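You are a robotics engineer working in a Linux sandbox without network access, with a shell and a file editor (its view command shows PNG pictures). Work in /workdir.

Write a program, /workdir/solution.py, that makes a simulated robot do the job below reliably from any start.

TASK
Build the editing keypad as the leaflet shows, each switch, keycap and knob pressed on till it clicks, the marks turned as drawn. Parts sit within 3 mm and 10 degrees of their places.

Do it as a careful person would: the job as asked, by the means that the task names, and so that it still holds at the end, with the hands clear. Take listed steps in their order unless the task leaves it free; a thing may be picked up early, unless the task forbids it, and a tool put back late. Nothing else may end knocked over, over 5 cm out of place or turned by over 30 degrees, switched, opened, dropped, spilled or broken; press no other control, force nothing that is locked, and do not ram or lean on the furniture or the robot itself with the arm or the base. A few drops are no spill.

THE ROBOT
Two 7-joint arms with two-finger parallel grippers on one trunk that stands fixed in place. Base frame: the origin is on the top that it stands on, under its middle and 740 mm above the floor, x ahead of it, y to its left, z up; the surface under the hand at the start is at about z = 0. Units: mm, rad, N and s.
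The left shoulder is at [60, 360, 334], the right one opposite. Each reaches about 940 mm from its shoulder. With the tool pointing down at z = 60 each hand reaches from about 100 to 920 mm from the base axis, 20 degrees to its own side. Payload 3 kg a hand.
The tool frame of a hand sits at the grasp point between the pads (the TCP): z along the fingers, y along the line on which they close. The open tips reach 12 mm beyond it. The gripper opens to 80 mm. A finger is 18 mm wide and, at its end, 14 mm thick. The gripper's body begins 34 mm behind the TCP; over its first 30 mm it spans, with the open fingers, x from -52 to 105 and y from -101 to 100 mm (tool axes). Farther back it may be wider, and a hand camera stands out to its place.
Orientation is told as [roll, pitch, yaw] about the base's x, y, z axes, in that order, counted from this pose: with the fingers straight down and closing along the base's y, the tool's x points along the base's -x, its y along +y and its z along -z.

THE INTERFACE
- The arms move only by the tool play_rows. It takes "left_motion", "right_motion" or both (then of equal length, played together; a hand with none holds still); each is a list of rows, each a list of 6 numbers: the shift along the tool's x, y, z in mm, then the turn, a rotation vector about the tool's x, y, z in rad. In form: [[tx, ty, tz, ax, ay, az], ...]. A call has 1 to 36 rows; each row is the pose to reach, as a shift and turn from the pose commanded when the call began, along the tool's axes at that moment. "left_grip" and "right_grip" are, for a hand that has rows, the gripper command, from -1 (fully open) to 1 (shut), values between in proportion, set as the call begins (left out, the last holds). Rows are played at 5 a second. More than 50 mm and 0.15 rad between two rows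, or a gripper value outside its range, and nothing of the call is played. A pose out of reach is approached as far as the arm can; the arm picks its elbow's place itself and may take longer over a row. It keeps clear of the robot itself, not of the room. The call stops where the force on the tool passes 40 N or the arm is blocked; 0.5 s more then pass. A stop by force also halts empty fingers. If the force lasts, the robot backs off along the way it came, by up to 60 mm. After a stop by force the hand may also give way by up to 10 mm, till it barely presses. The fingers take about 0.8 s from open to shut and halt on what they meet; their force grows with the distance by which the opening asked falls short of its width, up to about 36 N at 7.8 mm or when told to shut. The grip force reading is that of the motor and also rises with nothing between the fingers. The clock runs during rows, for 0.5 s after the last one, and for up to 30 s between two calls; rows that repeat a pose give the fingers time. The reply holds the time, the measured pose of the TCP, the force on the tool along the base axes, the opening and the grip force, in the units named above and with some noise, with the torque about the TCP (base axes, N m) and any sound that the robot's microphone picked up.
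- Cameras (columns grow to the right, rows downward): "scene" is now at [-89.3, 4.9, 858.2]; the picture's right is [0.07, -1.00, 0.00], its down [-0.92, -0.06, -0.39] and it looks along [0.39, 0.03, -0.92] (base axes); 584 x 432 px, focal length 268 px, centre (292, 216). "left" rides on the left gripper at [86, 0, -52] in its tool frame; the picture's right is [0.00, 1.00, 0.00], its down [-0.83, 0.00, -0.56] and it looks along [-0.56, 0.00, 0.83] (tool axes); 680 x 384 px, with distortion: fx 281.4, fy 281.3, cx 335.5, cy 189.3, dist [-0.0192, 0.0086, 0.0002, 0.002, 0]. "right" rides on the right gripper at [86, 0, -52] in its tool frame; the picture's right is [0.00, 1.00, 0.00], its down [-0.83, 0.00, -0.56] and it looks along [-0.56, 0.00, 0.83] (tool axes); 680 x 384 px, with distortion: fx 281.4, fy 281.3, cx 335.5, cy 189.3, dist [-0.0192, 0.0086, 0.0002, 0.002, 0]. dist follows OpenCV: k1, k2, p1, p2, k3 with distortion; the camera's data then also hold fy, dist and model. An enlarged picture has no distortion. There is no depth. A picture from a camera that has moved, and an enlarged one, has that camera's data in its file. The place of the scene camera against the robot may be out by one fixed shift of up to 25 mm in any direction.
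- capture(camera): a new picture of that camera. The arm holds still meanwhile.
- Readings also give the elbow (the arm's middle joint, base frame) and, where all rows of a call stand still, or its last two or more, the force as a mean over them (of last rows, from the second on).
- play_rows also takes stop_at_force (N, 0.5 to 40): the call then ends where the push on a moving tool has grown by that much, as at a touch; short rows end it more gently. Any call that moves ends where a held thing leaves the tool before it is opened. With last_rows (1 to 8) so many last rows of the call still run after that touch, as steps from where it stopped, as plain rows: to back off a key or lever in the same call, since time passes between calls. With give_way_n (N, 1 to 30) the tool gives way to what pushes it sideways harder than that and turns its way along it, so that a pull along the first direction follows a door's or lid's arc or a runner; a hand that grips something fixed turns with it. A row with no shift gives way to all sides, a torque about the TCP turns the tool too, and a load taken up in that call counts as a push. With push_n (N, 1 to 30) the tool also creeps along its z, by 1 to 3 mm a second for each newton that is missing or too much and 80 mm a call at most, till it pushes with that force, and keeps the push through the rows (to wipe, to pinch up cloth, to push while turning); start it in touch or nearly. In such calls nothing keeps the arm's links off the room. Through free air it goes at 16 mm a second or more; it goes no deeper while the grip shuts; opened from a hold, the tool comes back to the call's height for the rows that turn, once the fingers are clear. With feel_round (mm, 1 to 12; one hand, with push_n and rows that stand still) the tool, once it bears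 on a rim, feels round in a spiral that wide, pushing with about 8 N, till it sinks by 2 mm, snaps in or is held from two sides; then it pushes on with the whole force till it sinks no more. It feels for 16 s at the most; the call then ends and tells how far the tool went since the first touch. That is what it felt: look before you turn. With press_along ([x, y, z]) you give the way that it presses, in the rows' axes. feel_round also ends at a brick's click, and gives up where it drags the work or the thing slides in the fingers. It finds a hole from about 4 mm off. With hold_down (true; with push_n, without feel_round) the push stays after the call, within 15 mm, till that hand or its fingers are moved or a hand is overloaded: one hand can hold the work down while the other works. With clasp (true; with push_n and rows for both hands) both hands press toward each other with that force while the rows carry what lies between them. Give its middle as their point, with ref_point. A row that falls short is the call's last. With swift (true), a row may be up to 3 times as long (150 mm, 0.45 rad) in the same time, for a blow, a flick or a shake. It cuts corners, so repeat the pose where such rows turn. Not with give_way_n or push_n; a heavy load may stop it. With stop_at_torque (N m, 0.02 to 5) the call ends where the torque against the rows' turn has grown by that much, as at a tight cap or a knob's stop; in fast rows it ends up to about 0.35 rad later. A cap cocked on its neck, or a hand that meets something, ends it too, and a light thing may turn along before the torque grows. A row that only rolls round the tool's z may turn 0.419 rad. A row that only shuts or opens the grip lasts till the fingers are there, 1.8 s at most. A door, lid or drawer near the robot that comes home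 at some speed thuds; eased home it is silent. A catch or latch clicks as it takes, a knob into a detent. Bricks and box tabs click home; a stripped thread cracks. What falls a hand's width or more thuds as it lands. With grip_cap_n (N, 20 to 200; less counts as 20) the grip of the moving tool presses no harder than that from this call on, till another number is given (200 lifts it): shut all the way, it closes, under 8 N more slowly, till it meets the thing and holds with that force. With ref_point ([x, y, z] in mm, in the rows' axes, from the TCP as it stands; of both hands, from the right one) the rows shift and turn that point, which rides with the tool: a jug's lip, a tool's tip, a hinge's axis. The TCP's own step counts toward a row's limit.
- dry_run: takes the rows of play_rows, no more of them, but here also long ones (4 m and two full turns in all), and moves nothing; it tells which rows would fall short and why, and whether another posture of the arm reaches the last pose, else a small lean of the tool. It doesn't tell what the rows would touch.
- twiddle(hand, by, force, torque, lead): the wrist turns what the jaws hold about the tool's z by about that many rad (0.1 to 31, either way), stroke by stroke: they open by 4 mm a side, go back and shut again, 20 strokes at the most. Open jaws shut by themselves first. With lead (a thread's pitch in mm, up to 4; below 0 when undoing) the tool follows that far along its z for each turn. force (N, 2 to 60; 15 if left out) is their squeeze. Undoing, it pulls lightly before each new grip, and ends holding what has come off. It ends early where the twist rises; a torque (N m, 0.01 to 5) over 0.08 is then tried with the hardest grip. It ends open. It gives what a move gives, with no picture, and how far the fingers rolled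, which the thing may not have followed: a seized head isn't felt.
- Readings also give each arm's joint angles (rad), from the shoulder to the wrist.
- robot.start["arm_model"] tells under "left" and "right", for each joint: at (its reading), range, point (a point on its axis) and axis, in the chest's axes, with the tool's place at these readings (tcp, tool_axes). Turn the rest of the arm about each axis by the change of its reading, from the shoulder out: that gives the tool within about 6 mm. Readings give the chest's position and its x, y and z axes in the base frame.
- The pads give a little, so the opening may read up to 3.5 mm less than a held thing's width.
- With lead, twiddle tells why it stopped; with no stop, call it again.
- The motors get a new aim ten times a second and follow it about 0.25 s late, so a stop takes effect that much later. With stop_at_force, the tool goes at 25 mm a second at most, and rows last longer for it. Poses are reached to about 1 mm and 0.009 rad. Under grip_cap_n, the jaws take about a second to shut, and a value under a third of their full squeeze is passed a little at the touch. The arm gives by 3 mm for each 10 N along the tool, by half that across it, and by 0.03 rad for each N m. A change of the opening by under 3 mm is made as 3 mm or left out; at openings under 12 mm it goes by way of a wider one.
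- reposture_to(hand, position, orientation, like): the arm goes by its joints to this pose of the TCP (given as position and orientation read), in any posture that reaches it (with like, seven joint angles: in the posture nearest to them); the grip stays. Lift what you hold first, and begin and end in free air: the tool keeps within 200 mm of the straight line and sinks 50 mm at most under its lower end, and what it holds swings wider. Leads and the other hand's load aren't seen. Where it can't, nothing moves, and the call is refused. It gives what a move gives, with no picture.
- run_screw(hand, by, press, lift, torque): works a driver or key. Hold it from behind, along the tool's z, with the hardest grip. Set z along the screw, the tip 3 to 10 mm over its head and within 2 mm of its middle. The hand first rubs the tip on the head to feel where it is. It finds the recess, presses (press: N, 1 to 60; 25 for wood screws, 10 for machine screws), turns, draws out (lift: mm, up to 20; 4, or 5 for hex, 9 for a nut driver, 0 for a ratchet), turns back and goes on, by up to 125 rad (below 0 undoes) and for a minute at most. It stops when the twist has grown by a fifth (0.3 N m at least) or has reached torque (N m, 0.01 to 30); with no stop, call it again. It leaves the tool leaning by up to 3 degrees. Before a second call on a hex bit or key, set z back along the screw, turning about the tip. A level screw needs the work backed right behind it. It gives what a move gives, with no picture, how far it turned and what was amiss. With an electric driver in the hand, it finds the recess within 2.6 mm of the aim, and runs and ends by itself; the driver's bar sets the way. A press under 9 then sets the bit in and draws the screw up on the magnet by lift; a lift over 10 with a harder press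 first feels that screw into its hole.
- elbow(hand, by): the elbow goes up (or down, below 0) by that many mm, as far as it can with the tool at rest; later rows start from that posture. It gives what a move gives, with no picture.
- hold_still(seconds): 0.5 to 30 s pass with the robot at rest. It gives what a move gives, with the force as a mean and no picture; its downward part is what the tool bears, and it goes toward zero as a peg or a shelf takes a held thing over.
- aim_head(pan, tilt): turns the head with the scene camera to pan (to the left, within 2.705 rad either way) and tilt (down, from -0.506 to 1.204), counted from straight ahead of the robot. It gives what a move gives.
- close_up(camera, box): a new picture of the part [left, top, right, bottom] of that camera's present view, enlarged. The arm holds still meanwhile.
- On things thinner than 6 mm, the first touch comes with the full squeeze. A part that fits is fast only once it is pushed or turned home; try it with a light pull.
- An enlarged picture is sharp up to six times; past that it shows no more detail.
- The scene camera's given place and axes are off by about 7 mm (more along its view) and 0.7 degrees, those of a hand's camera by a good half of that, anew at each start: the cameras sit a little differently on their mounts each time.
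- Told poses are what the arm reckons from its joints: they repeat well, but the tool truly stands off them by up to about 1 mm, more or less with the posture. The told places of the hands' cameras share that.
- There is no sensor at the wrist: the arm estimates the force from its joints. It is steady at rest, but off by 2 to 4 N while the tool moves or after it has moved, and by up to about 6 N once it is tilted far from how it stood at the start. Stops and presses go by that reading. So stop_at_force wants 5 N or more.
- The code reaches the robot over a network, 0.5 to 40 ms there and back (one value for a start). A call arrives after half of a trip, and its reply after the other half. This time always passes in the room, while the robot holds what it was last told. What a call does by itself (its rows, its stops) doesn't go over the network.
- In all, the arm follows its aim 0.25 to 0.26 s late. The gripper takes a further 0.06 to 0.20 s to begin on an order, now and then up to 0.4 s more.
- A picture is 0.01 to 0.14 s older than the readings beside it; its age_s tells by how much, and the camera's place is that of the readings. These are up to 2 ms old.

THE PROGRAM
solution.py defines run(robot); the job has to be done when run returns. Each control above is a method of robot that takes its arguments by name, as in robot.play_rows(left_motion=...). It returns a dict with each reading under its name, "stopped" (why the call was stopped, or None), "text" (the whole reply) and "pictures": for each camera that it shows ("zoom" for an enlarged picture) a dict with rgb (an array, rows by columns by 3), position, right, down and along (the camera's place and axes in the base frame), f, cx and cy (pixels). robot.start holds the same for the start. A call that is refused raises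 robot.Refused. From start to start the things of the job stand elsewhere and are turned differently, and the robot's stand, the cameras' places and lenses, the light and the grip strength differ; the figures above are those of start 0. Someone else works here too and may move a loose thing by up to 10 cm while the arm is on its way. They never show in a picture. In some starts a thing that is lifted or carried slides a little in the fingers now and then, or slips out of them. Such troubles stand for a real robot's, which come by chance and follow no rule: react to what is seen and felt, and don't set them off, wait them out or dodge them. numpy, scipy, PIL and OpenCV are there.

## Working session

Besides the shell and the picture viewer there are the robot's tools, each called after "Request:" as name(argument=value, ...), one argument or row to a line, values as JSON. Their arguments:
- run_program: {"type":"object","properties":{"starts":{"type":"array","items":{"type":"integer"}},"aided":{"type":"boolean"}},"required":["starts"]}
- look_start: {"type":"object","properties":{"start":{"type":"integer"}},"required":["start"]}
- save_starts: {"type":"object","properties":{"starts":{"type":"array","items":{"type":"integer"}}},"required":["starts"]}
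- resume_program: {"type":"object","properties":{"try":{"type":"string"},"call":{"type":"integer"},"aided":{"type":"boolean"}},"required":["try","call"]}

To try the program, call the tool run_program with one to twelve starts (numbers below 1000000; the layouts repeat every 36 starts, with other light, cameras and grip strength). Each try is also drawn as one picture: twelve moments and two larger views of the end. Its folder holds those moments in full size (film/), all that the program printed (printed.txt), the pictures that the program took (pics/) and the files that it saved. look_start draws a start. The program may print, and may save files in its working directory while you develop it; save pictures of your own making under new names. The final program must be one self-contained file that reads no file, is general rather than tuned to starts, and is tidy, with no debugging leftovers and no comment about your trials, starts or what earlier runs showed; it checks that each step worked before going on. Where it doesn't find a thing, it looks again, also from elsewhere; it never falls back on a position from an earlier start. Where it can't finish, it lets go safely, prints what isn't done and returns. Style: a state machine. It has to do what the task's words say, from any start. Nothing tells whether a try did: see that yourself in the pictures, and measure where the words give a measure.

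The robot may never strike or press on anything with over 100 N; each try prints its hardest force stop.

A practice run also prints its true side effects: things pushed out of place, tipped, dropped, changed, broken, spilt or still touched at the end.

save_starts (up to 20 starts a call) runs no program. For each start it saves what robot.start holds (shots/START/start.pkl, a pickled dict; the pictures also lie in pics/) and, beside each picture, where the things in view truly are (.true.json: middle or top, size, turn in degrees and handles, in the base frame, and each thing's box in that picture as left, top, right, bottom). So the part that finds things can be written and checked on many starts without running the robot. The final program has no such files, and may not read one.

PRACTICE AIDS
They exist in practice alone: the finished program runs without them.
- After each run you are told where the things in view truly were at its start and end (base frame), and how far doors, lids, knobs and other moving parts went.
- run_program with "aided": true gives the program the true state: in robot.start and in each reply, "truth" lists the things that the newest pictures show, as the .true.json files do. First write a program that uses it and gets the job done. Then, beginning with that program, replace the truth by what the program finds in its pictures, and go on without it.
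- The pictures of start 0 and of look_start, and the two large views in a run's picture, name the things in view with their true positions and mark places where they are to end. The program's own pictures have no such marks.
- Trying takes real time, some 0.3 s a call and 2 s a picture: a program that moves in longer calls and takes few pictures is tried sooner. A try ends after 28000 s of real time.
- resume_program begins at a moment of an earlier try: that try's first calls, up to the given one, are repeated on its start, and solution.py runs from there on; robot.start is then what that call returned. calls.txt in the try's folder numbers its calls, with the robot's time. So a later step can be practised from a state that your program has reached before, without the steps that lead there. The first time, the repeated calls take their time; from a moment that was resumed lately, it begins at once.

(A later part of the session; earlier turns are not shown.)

View /workdir/runs/034_start152/film.png

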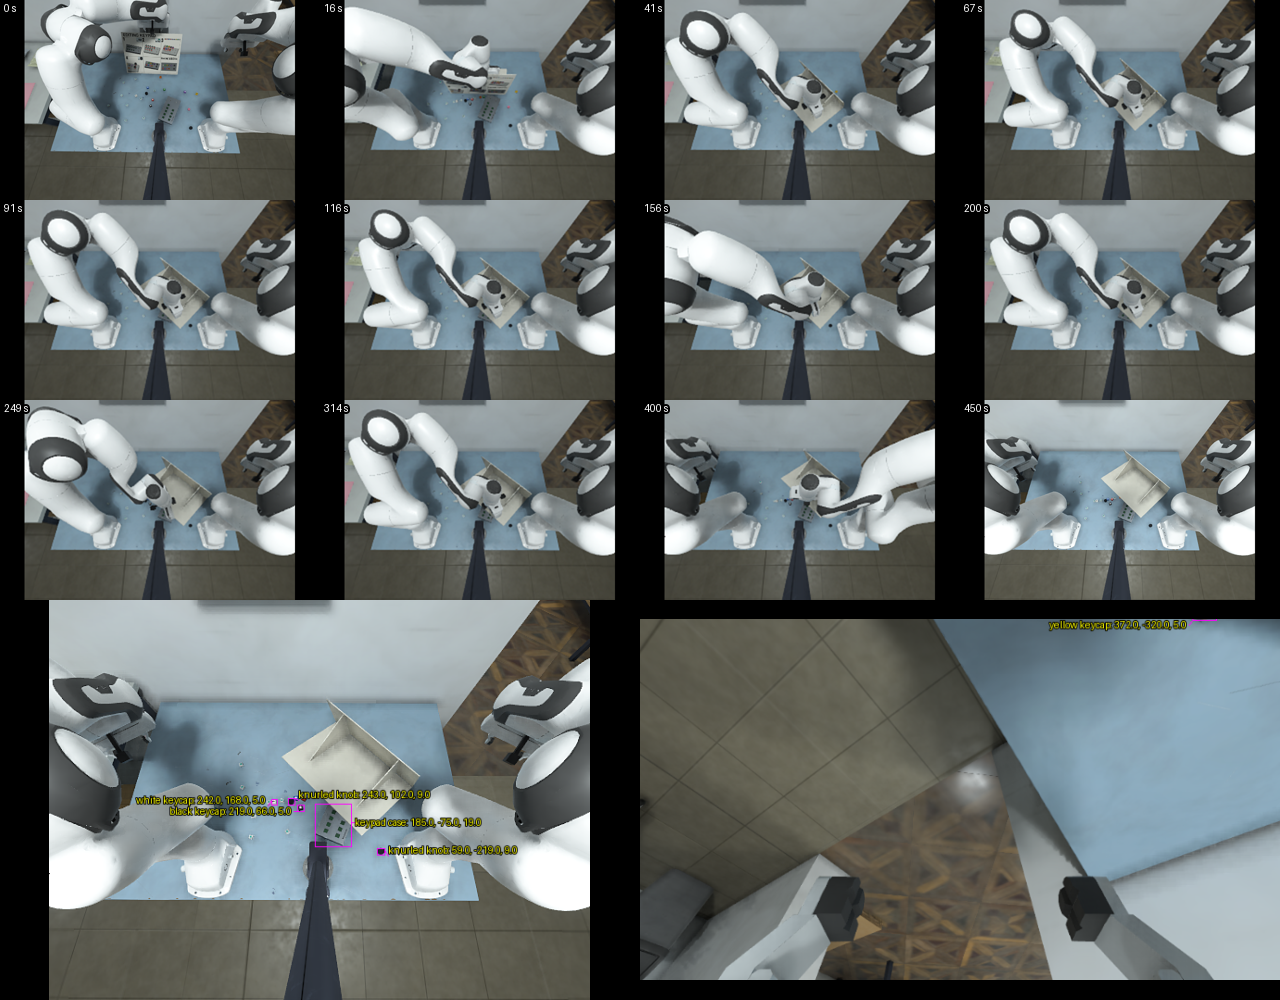

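```bash
cd /workdir && wc -l src/* && cat src/80_builder*
```

```text
   137 src/10_geometry.py
   118 src/20_kit.py
   176 src/30_vision.py
   235 src/40_finding.py
    92 src/45_fallen.py
   258 src/50_arms.py
   215 src/60_bench.py
   227 src/70_plans.py
   184 src/75_crew.py
   403 src/80_builder.py
  2045 total


# ---------------------------------------------------------------- the state machine

IN_HAND = np.array([1.5, 1.5, 1.0, 0.015, 0.015, 0.05])
# For the first and the later searches: the faintest suspect that is followed up, and the poorest fit that is believed.
STANDARDS = ((0.15, 0.7), (0.08, 0.6), (0.04, 0.48))
PATIENCE = 24  # how many plans in a row may fail to fill a slot


class Builder(Crew):
    """Each state does one step, checks it, and returns the next state."""

    def __init__(self, robot):
        super().__init__(robot)
        self.job, self.fresh, self.clue = None, [], (HIDDEN_ZONE, False)
        self.plans, self.searches, self.surveys = 0, 0, 0

    def run(self):
        state = self.clear_view
        while state:
            log(state.__name__, max(arm.time for arm in self.arms))  #DBG
            if max(arm.time for arm in self.arms) > TIME_CAP and state == self.choose: state = self.finish  #DBG
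            try:
                state = state()
            except self.robot.Refused as refusal:
                print("The robot refused a call:", refusal)
                state = None if state == self.finish else self.finish
        undone = [slot.name for slot in self.bench.empty_slots()]
        print("Not done: " + ", ".join(undone) if undone else "The keypad is built.")

    def setback(self, at, state):
        self.planner.setbacks.append(at)
        return state

    # ---- getting to know the bench

    def clear_view(self):
        """Draws the hands back over the leaflet's top and parks them out of the scene camera's way,
        the left one clear of the wall beside the table."""
        left, right = self.arms
        for arm in self.arms:
            arm.move(at_level(arm.at, max(arm.at[2], LEAFLET_HEIGHT + TIPS + 17)), rest=1, step=5, stop_at_force=10)
            arm.move(np.r_[min(arm.at[0], 380), arm.at[1:]], rest=1)
        right.reposture(right.park)
        self.robot.aim_head(pan=0.0, tilt=1.2)
        self.bench.right_edge = find_edge(self.scene())
        left.park[1] = min(left.park[1], self.bench.right_edge + TABLE_WIDTH - 75)
        left.reposture(left.park)
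        return self.find_case

    def find_case(self):
        """Finds the case with the scene camera and then with a hand's, and learns from it how both sit."""
        self.use(None)
        self.plans += 1
        bench, whole, shape = self.bench, self.scene(), case_shape(self.bench.slots)
        bench.leaflet = find_leaflet(whole)
        for guess in guess_case(whole, np.array([280.0, 60.0]), (220, 360)):
            bench.case, box = guess, zoom_box(whole, guess(at_height(CASE_RIM, PLATE_Z)), 15)
            before = fit_case(self.scene(box), shape, [guess], 20.0)
            if (before or self.plans > 1) and self.look_at_case():
                break
        else:
            return self.find_case if self.plans < 4 else self.finish
        self.use(None)
        close = self.scene(box)
        after = before and fit_case(close, shape, [before], 20.0)
        fixed = after and apart(before, after) < 2 and calibrate([(close, after)], shape, bench.case, SCENE_LEEWAY)
        if not fixed or np.linalg.norm(fixed[0][:3]) > 50:
            return self.find_case if self.plans < 4 else self.survey
        self.scene_fix = fixed[0]
        whole = self.scene()
        bench.leaflet, bench.leaflet_margin, bench.right_edge = find_leaflet(whole), 9.0, find_edge(whole)
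        log("    scene", bench.right_edge, self.scene_fix[:3], np.degrees(self.scene_fix[3:]), "leaflet", bench.leaflet.p, float(np.degrees(bench.leaflet.yaw)))  #DBG
        return self.survey

    def survey(self):
        """Looks the whole table over, and forgets what was thought to be there or to be out of reach."""
        self.surveys, self.searches = self.surveys + 1, 0
        self.bench.parts, self.bench.daring = [], 2.0 * self.surveys
        self.scan_table()
        for planner in self.planners.values():
            planner.setbacks.clear()
        return self.choose

    def search(self):
        """Looks for the missing parts. One that turns out to sit in its slot only needs a push."""
        bench, known = self.bench, list(self.bench.parts)
        self.searches = 0 if self.hunt(*self.clue, *STANDARDS[self.searches]) else self.searches + 1
        self.clue = (self.clue[0], False)
        self.fresh = [part for part in bench.parts if part not in known]
        for part, slot in itertools.product(self.fresh, bench.empty_slots()):
            if bench.sits_in(part, slot):
                bench.parts.remove(part)
                for arm in self.arms_for(part.middle):
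                    for goal in self.planners[arm].over_slot(slot, bench.case):
                        if self.use(arm) and self.go(goal):
                            self.job = Job(part, Grip(goal, part.kind.width), goal, slot)
                            return self.push_home
        return self.choose

    # ---- planning

    def in_reach(self, slots, case, margin=0.0):
        """Whether some hand gets at each of these slots of a case at this pose."""
        return all(any(planner.over_slot(slot, case, margin) for planner in self.planners.values()) for slot in slots)

    def steps_left(self, part, pose):
        """How many shifts a part at this pose needs before it can be fitted: none if a hand can take it straight
        to its slot, one if a hand can take it squarely at all, else two."""
        moved, planners = Part(part.kind, pose, part.score), self.planners.values()
        if not moved.standing or not any(any(planner.takes(moved, part)) for planner in planners):
            return 2
        return 0 if any(any(planner.placings(moved, self.bench.empty_slots(), part)) for planner in planners) else 1

    def drawback(self, part, bound=3):
        """A function that tells how bad it is to leave a part at a pose; with `bound` steps left, it won't do."""
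        @functools.lru_cache(None)
        def standing_at(x, y, yaw):
            steps = self.steps_left(part, Pose.flat(x, y, 0, yaw))
            return 6 * steps if steps < bound else np.inf

        return lambda pose: standing_at(*pose.p[:2].round(), round(pose.yaw, 1)) if pose.R[2, 2] > 0.98 else 0

    def shifts(self, parts, cases=(), to_fit=False):
        """The choices of moving one of these parts to a free spot; if that is `to_fit` it, to a better one."""
        for part in parts:
            drawback = self.drawback(part, max(1, self.steps_left(part, part.pose)) if to_fit else 3)
            yield functools.partial(Planner.shifting, part=part, spots=self.bench.free_spots(part, cases),
                                    drawback=drawback)

    def slides(self, places):
        """The choices of sliding the case to one of these places that is in reach, or of clearing its way."""
        bench = self.bench
        for margin in (20, 5):
            targets = (case for case in places if self.in_reach(bench.empty_slots(), case, margin))
            for target in sorted(itertools.islice(targets, 10), key=lambda case: len(bench.in_the_way(case))):
                if bench.in_the_way(target):
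                    yield from self.shifts(bench.in_the_way(target), [target])
                else:
                    yield functools.partial(Planner.sliding, target=target)

    def clearings(self, part):
        """The choices that make room for a hand at a part: moving other parts aside, or else the case."""
        def leaves_room(case, points):
            return min(clearances(points, [(KEYPAD_BODY, case)])) > 0

        bench, planners = self.bench, self.planners.values()
        ways = (sweep(grip.at, grip.gape, True) for grip in part_grips(part)
                if any(planner.reaches(grip.at) for planner in planners) and bench.hand_room(grip.at, grip.gape) > 0)
        ways = [points[points[:, 2] < 66] for points in ways if bench.fixed_room(points) > 0]
        log("    stuck", part.kind.name, part.middle, len(ways))  #DBG
        blockers = [bench.blockers(points, part) for points in ways if leaves_room(bench.case, points)]
        yield from self.shifts(min(filter(None, blockers), key=len, default=[]))
        if part.bottom < 3 and len(blockers) < 0.7 * len(ways):
            ways = ways[::len(ways) // 12 + 1]
            yield from self.slides([case for case in bench.case_places()
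                                    if all(leaves_room(case, points) for points in ways)])

    def choices(self):
        """What could be done next, the most pressing first, each as a function that gives a planner's jobs."""
        bench = self.bench
        slots = [slot for slot in bench.next_slots() if self.in_reach([slot], bench.case)]
        fallen = [part for part in bench.parts if not part.standing]
        wanted = [part for part in bench.parts if part.standing and any(slot.kind is part.kind for slot in slots)]
        yield from self.shifts(fallen + bench.neighbours(fallen))
        if not self.in_reach(bench.empty_slots(), bench.case):
            yield from self.slides(list(bench.case_places()))
        yield functools.partial(Planner.fitting, parts=wanted, slots=slots)
        yield from self.shifts(wanted, to_fit=True)
        yield from self.shifts(bench.neighbours(wanted))
        for part in fallen + wanted:
            yield from self.clearings(part)

    def choose(self):
        """Picks the next job and the arm for it."""
        bench = self.bench
        self.plans += 1
        if not bench.empty_slots() or self.plans > PATIENCE:
            return self.finish
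        if bench.missing() and self.searches < len(STANDARDS) and all(part.standing for part in bench.parts):
            return self.search
        for choice in self.choices():
            costs = {arm: job.cost + 0.7 * (arm is not self.arm) for arm in self.arms_for(bench.case.p)
                     for job in itertools.islice(choice(self.planners[arm]), 1)}
            for arm in sorted(costs, key=costs.get):
                self.job = self.use(arm) and self.planner.first_possible(choice(self.planner))
                if self.job:
                    log("  JOB", arm.side, self.job.part.kind.name if self.job.part else "case", self.job.grip.at, "->", self.job.slot and self.job.slot.name, self.job.goal, len(self.job.way))  #DBG
                    return self.approach if self.job.part else self.slide
        return self.survey if self.surveys < 4 else self.finish

    # ---- moving things

    def close_on(self, grip):
        """Lowers the fingers round a thing and shuts them; tells whether they hold it."""
        arm = self.arm
        if not (arm.move(backed(grip.at, 24), step=15) and arm.creep(grip.at, (10, 0), (1.2, 1.2, 0.5))):
            if arm.pose.p[2] - grip.at[2] > 2:
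                return False
            arm.move(at_level(arm.at, arm.pose.p[2] + 0.7))
        arm.grip(0)
        log("    gripped", arm.pose.p[2] - grip.at[2], arm.width)  #DBG
        return arm.holding and 0.65 * grip.width < arm.width < grip.opening - 3

    def release(self, height=CARRY):
        self.arm.grip(self.job.grip.opening)
        self.arm.rise(height)

    def slide(self):
        """Takes the case by its shafts and slides it over the table."""
        arm, job, before = self.arm, self.job, self.bench.case
        there = arm.move(*job.way, rest=1, opening=job.grip.gape) and self.measure_case(arm.look())
        if there and apart(before, self.bench.case) > 3:
            return self.choose
        if there and self.close_on(job.grip):
            arm.move(raised(arm.at, 1.5))
            arm.move(raised(job.goal, 1.5), rest=1, step=5, stop_at_force=18)
            arm.touch_down(job.goal[2] + 0.5)
            moved = arm.pose @ pose_of(job.grip.at).inverse() @ before
            self.bench.case = Pose.flat(*moved.p[:2], before.p[2], moved.yaw)
        self.release(90)
        self.look_at_case()
        for each in self.arms:
            each.calibrated = False
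        return self.setback(job.grip.at, self.choose)

    def approach(self):
        """Goes over the part and looks whether it is still there."""
        arm, job, bench, part, planned = self.arm, self.job, self.bench, self.job.part, self.job.grip.at
        if not arm.move(*job.way, rest=1, opening=job.grip.gape):
            return self.setback(job.grip.at, self.choose)
        found = part.standing and bench.recognise(arm.look([part.middle], 32), part)
        if found:
            log("    seen", found.pose.p - part.pose.p, found.score)  #DBG
            job.follow(found)
        elif part.standing and part not in self.fresh:
            log("    not there")  #DBG
            return self.lose
        for at in (job.grip.at, planned):
            if apart(pose_of(at), pose_of(job.grip.at), 10) < 2 and not arm.trouble([at]):
                job.grip.at = at
                if bench.room(at, job.grip.gape, job.part) > -1:
                    return self.take
        return self.setback(planned, self.choose)

    def take(self):
        arm, job = self.arm, self.job
        if not self.close_on(job.grip):
            self.release()
            return self.lose
        job.held = arm.pose.inverse() @ job.part.pose
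        job.held.p[1] = job.grip.holding(job.part.pose).p[1]
        self.bench.forget(job.part)
        return self.carry

    def lose(self):
        """The part isn't where it was thought to be, and the ones next to it may have been moved as well."""
        for part in [self.job.part] + self.bench.neighbours([self.job.part]):
            self.bench.forget(part)
        self.clue = (self.job.part.middle, True)
        return self.setback(self.job.grip.at, self.choose)

    def carry(self):
        arm, job = self.arm, self.job
        if arm.rise(hover(arm.at)[2]) and (arm.slouches or not self.planner.way(job.goal)):
            self.go_ready()
        if arm.stopped or not self.go(job.goal, step=25) or not arm.holding:
            return self.mishap
        return self.aim if job.slot else self.set_down

    def mishap(self):
        """The part has left the fingers, or can't be brought to its goal."""
        arm, job = self.arm, self.job
        arm.move(arm.at, rest=2)
        log("    MISHAP", arm.width, arm.pose.p)  #DBG
        if not arm.holding:
            self.clue = (arm.pose.p * (1, 1, 0), False)
            arm.move(at_level(arm.at, max(100, arm.at[2])))
            return self.choose
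        self.planner.setbacks.append(job.goal)
        job.slot, job.tries = None, job.tries + 1
        if job.tries > 9:
            job.goal = at_level(arm.at, job.grip.at[2])
            return self.set_down
        spots, drawback = self.bench.free_spots(job.part), self.drawback(job.part)
        goals = self.planner.landings(job.part, job.held, job.grip.opening, job.goal[4], spots, drawback)
        job.goal = next((goal for goal in goals if self.planner.way(goal)), job.grip.at)
        return self.carry

    def set_down(self):
        """Lowers the part till it touches, lets go and looks how it stands."""
        arm, job = self.arm, self.job
        if arm.creep(job.goal, (6,), 3.0):
            arm.touch_down(job.goal[2] - 0.3)
        if arm.pose.p[2] > job.goal[2] + 9 and job.tries < 9:
            return self.mishap
        middle = (arm.pose @ job.held)(job.part.kind.middle)
        self.release()
        self.fresh = self.bench.note(arm.look([middle], 32), middle, (40, 40))
        self.clue = self.clue if self.fresh else (middle, True)
        log("    set down", middle, [(part.kind.name, part.pose.p) for part in self.fresh])  #DBG
        return self.choose

    # ---- fitting a part

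    def aim(self):
        """Measures how the part sits in the fingers and where its slot is, and brings the two together."""
        arm, job, slot, kind = self.arm, self.job, self.job.slot, self.job.slot.kind
        view = arm.look([arm.pose(job.held.p) + 6 * UP], 15)
        pose, edges = fit([view], kind.shape, view.tool @ job.held, IN_HAND, (2.5, 1.2, 0.6, 0.5))
        held = view.tool.inverse() @ pose
        log("    held", held.p - job.held.p, np.degrees(job.held.step_to(held)[3:]), agreement(edges, pose, kind is not KNOB), agreement(edges, pose, False), held.p)  #DBG
        if likeness(kind, pose, edges) < 0.67 or pose.tilt > 0.08 or abs(held.p[0]) > 4:
            return self.mishap
        view = arm.look()
        view.screens.append((kind.body, pose))
        job.tries += 1
        if not self.measure_case(view):
            return self.carry if job.tries < 4 and self.look_at_case() and arm.holding else self.mishap
        case = self.bench.case
        yaw = arm.pose.yaw + wrap(case.yaw - (pose if kind.period else arm.pose).yaw, kind.period or np.pi)
        job.goal = stance(case((*slot.home.p[:2], slot.rim)) - tool_pose((0, 0, 0), yaw)(held.p), yaw)
        if job.tries > 5 or self.bench.room(job.goal, job.grip.opening) < -0.5 or arm.trouble([job.goal]):
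            return self.mishap
        if apart(pose_of(hover(job.goal)), arm.pose) > 15:
            return self.carry
        job.held = held
        if not arm.move(raised(job.goal, 9), step=15):
            return self.mishap
        arm.creep(job.goal, (6, 4, 2), (0.45, 0.45, 1.0), held.p)
        return self.press if arm.holding and arm.pose.p[2] < job.goal[2] + 4 else self.mishap

    def press(self):
        """Sets the part on its slot with a light touch, rubs it into the opening if need be, and pushes.
        The fingers meet the plate before a switch is home, so that is only started here."""
        arm, job, slot = self.arm, self.job, self.job.slot
        rim, partly = job.goal[2], slot.kind is SWITCH
        depth = min(2.6, job.held.p[2] - TIPS - 0.6) if partly else slot.rim - slot.home.p[2] + 1.5

        def entered():
            return arm.clicked or arm.pose.p[2] < rim - depth

        arm.clicked = False
        arm.touch_down(rim - 5)
        log("    touch", rim - arm.pose.p[2], arm.clicked, depth)  #DBG
        for radius, force in ((0, 22), (1.2, 25), (2.3, 28), (3.4, 31)):
            if (radius or partly) and arm.holding and not entered():
                arm.circle(min(rim - min(depth + 2, 4), arm.pose.p[2] - 1), radius)
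                log("    circle", rim - arm.pose.p[2], arm.clicked, arm.force, arm.pose.p[:2] - job.goal[:2])  #DBG
            if not partly and arm.holding and not entered() and arm.pose.p[2] < rim - 1.1:
                arm.touch_down(rim - depth - 0.55 * force, force)
                log("    push", rim - arm.pose.p[2], arm.clicked, arm.force)  #DBG
        if not entered():
            job.tries += 1
            return self.aim if arm.rise(hover(job.goal)[2]) and arm.holding else self.mishap
        job.goal[:2] = arm.pose.p[:2]
        self.release(CARRY if arm.clicked else rim + slot.kind.top - slot.kind.tips + 2)
        return self.check if arm.clicked else self.push_home

    def push_home(self):
        """Pushes on top of the part with the shut fingers till it clicks."""
        arm, job, slot = self.arm, self.job, self.job.slot
        home = self.bench.case.p[2] + slot.home.p[2] + slot.kind.top + TIPS
        arm.clicked = False
        arm.move(at_level(job.goal, home + 6), step=15)
        arm.grip(0)
        for force in (22, 32):
            if not arm.clicked:
                arm.touch_down(home - 14, force)
                log("    home", arm.pose.p[2] - home, arm.clicked, arm.force)  #DBG
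                level = arm.pose.p[2]
                arm.rise(home + 3)
        arm.move(at_level(arm.at, CARRY + 10), rest=1, opening=job.grip.opening)
        if arm.clicked or level < home + 0.7:
            return self.check
        self.clue = (self.bench.middle_of(slot), True)
        return self.choose

    def check(self):
        """Looks whether the part sits in its slot as the leaflet shows. In doubt, it finds the case anew
        and looks from other sides."""
        bench, slot = self.bench, self.job.slot
        slot.filled = True
        if not bench.shows(self.arm.look([bench.middle_of(slot)], 20), slot):
            views = self.views_of(bench.middle_of(slot), 85, 20, 3) if self.look_at_case() else []
            slot.filled, self.clue = any(bench.shows(view, slot) for view in views), (bench.middle_of(slot), True)
        self.plans = 0 if slot.filled else self.plans
        return self.choose

    def finish(self):
        """Puts down whatever is still held and takes the hands away."""
        arm = self.arm
        if arm and arm.holding:
            self.go(self.job.grip.at)
            arm.touch_down(self.job.grip.at[2])
            self.release()
        self.use(None)
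        return None


def run(robot):
    Builder(robot).run()
```

```bash
cd /workdir && cat dev/dbg.py dev/brief.py dev/show.py dev/runs.py dev/offline.py dev/build.sh
```

```text
np.set_printoptions(precision=2, suppress=True, linewidth=200)
LOG = []


def log(*items):
    LOG.append(" ".join(f"{i:.2f}" if isinstance(i, float) else str(i) for i in items))
    with open("log.txt", "a") as f:
        f.write(LOG[-1] + "\n")
TIME_CAP = 1800
import sys,re
# one line per job; with a second argument, only the jobs in which something unusual happened
def num(s): return re.findall(r'-?\d+\.?\d*',s)
def brief(run,odd=False):
    line='';t=0;nx=0;out=[];cr=''
    for l in open(run+'/log.txt').read().split('\n'):
        w=l.split()
        if not w: continue
        if not l.startswith(' '):
            t=w[1]
            if w[0] not in('choose','approach','take','carry','aim','press','check','set_down','push_home','mishap','clear_view'): line+=' <'+w[0]+'>'
            continue
        if w[0]=='x': nx+=1
        elif w[0]=='JOB':
            out.append(line); m=re.match(r'\s*JOB (\w)\w* (\w+)[^[]*\[(.*?)\] -> (.*?) \[',l); a=[float(v) for v in m[3].split()]
            line=f"{float(t):.0f}{f' x{nx}' if nx else ''} {m[1]} {m[2][:4]}({a[0]:.0f},{a[1]:.0f}{f',{a[4]:.1f}' if a[4] else ''})>{m[4].replace('switch ','s').replace('knob ','k')[:3]}"; nx=0
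        elif w[0]=='gripped': line+=f' z{float(w[1]):.1f} w{float(w[2]):.1f}'
        elif w[0]=='held': n=[float(v) for v in num(l)]; line+=f' h{n[0]:.1f},{n[2]:.1f}/{n[6]:.1f}'
        elif w[0] in('touch','push','circle','home'): line+=f' {w[0][0].upper()}{float(w[1]):.1f}{"*" if w[2]=="True" else ""}'
        elif w[0]=='after': n=[float(v) for v in num(l)]; line+=f' a{(n[0]**2+n[1]**2)**.5:.1f}/{n[-1]:.1f}'
        elif w[0]=='not': line+=' <GONE>'
        elif w[0]=='MISHAP': line+=' <DROP>' if float(w[1])<3 else ' <ASIDE>'
        elif w[0]=='FORCED': line+=' <FORCED>'
        elif w[0]=='examined': m=re.findall(r"\('(\w+)[^,]*, array\(\[(.*?)\]\), [a-z.64(]*(-?[\d.]+)\)?, (\d+), [a-z.64(]*([\d.]+)",l); line+=' E['+';'.join(f"{k[:2]} z{b} t{a} {s}" for k,p,b,a,s in m)+']'
        elif w[0]=='suspects': line+=' S'
        elif w[0]=='ASTRAY': line+=' <ASTRAY>'
        elif w[0]=='.' and ('40 N' in l or 'passed' in l or 'block' in l or 'overload' in l): line+=' <!!>'
    out.append(line+f' end {t}')
    return [o for o in out if not odd or '<' in o or 'Non' in o]
if __name__=='__main__':
    import glob
    for r in sorted(glob.glob(sys.argv[1]),key=lambda r:int(r.split('start')[1])): print('==',r); print('\n'.join(brief(r,len(sys.argv)>2)))
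import sys,re
run,t0,t1=sys.argv[1],float(sys.argv[2]),float(sys.argv[3]); t=0; w=int(sys.argv[4]) if len(sys.argv)>4 else 170
last=''
for l in open(f'runs/{run}/log.txt'):
    l=l.rstrip()
    if not l.startswith(' '): t=float(l.split()[1])
    if t0<=t<=t1:
        l=re.sub(r'stopped in row (\d+) \(\w+ hand\): the force on the tool changed by as much as was asked','TOUCH',l)
        l=re.sub(r"; the commanded pose now lies on the row's line, as far along as the tool got",'',l)
        l=re.sub(r'np\.float\d+\((.*?)\)',r'\1',l); l=re.sub(r' +',' ',l).replace('array','')
        if l.startswith(' x') and last.startswith(' x') and len(sys.argv)<6: continue
        last=l; print(l[:w])
exec(open('/workdir/dev/data.py').read())
import json,re
def log(*a): pass
def pics(run,t0=0,t1=1e9):
    T=[float(l.split()[1]) for l in open(f'runs/{run}/calls.txt') if l[0].isdigit() and l.split()[3] in('capture','close_up')]
    F=sorted((int(f.split('/')[-1].split('_')[0]),f) for f in glob.glob(f'runs/{run}/pics/*.png'))
    F=[f for n,f in F if n]
    return [f for t,f in zip(T,F) if t0<=t<=t1]
def load(f,fix=np.zeros(6)):
    d=json.load(open(f[:-4]+'.json')); d['rgb']=cv2.imread(f)[...,::-1]
    return View(d,fix)
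def fixes(run):
    F={}
    for l in open(f'runs/{run}/log.txt'):
        if l.split()[:1]==['fix']:
            n=[float(v) for v in re.findall(r'-?\d+\.?\d*',l)]; F[l.split()[1]]=np.r_[n[1:4],np.radians(n[4:7])]
    return F
def overlay(view,shape,pose,crop=None,k=1):
    im=cv2.resize(view.image[...,::-1].astype(np.uint8),None,fx=k,fy=k,interpolation=cv2.INTER_CUBIC)
    e=Edges(view,shape,pose)
    for p,m in zip(view.project(pose(e.points)),e.marked):
        cv2.circle(im,tuple(np.round(((p+.5)*k-.5)*16).astype(int)),14,(0,255,0) if m else (0,0,255),-1,cv2.LINE_AA,4)
    if crop:
        c=(view.project(pose((0,0,6)))+.5)*k; h=crop*view.scale(pose.p)*k
        im=cv2.resize(cv2.getRectSubPix(im,(int(2*h),int(2*h)),tuple(map(float,c))),(400,400),interpolation=cv2.INTER_AREA)
    return im
def sheet(ims,cols,out='/tmp/m.png'):
    ims=[cv2.resize(i,ims[0].shape[1::-1]) for i in ims]
    ims=list(ims)+[np.zeros_like(ims[0])]*(-len(ims)%cols)
    cv2.imwrite(out,np.vstack([np.hstack(ims[i:i+cols]) for i in range(0,len(ims),cols)]))
exec(open('/workdir/dev/runs.py').read())
class Fake:
    Refused=Exception
    def __init__(s,n): s.start=pickle.load(open(f'shots/{n}/start.pkl','rb'))
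def world(s):
    V,T=survey(s); b=Builder(Fake(s)); B=b.bench
    B.leaflet,B.leaflet_margin=find_leaflet(V[0]),9.0
    for t in T:
        c=t['centre']; n=t['name']
        if 'leaflet' in n: continue
        k=SWITCH if 'switch' in n else KNOB if 'knob' in n else next((k for k in KEYCAPS if k.name in n),None)
        if k: B.parts.append(Part(k,Pose.flat(c[0],c[1],0,np.radians(t['yaw'])),1))
        else: tc=t
    g=[Pose.flat(*tc['centre'][:2],0,np.radians(tc['yaw'])+k*QUARTER) for k in range(4)]
    B.case=g[0]
    return b,tc
#!/bin/bash
# dev build keeps the #DBG lines; "final" drops them
cd /workdir
if [ "$1" = final ]; then cat src/*.py | grep -v '#DBG' > solution.py
else cat src/*.py dev/dbg.py $1 > solution.py; fi
python -m pyflakes solution.py 2>/dev/null; python -c "import solution"
```

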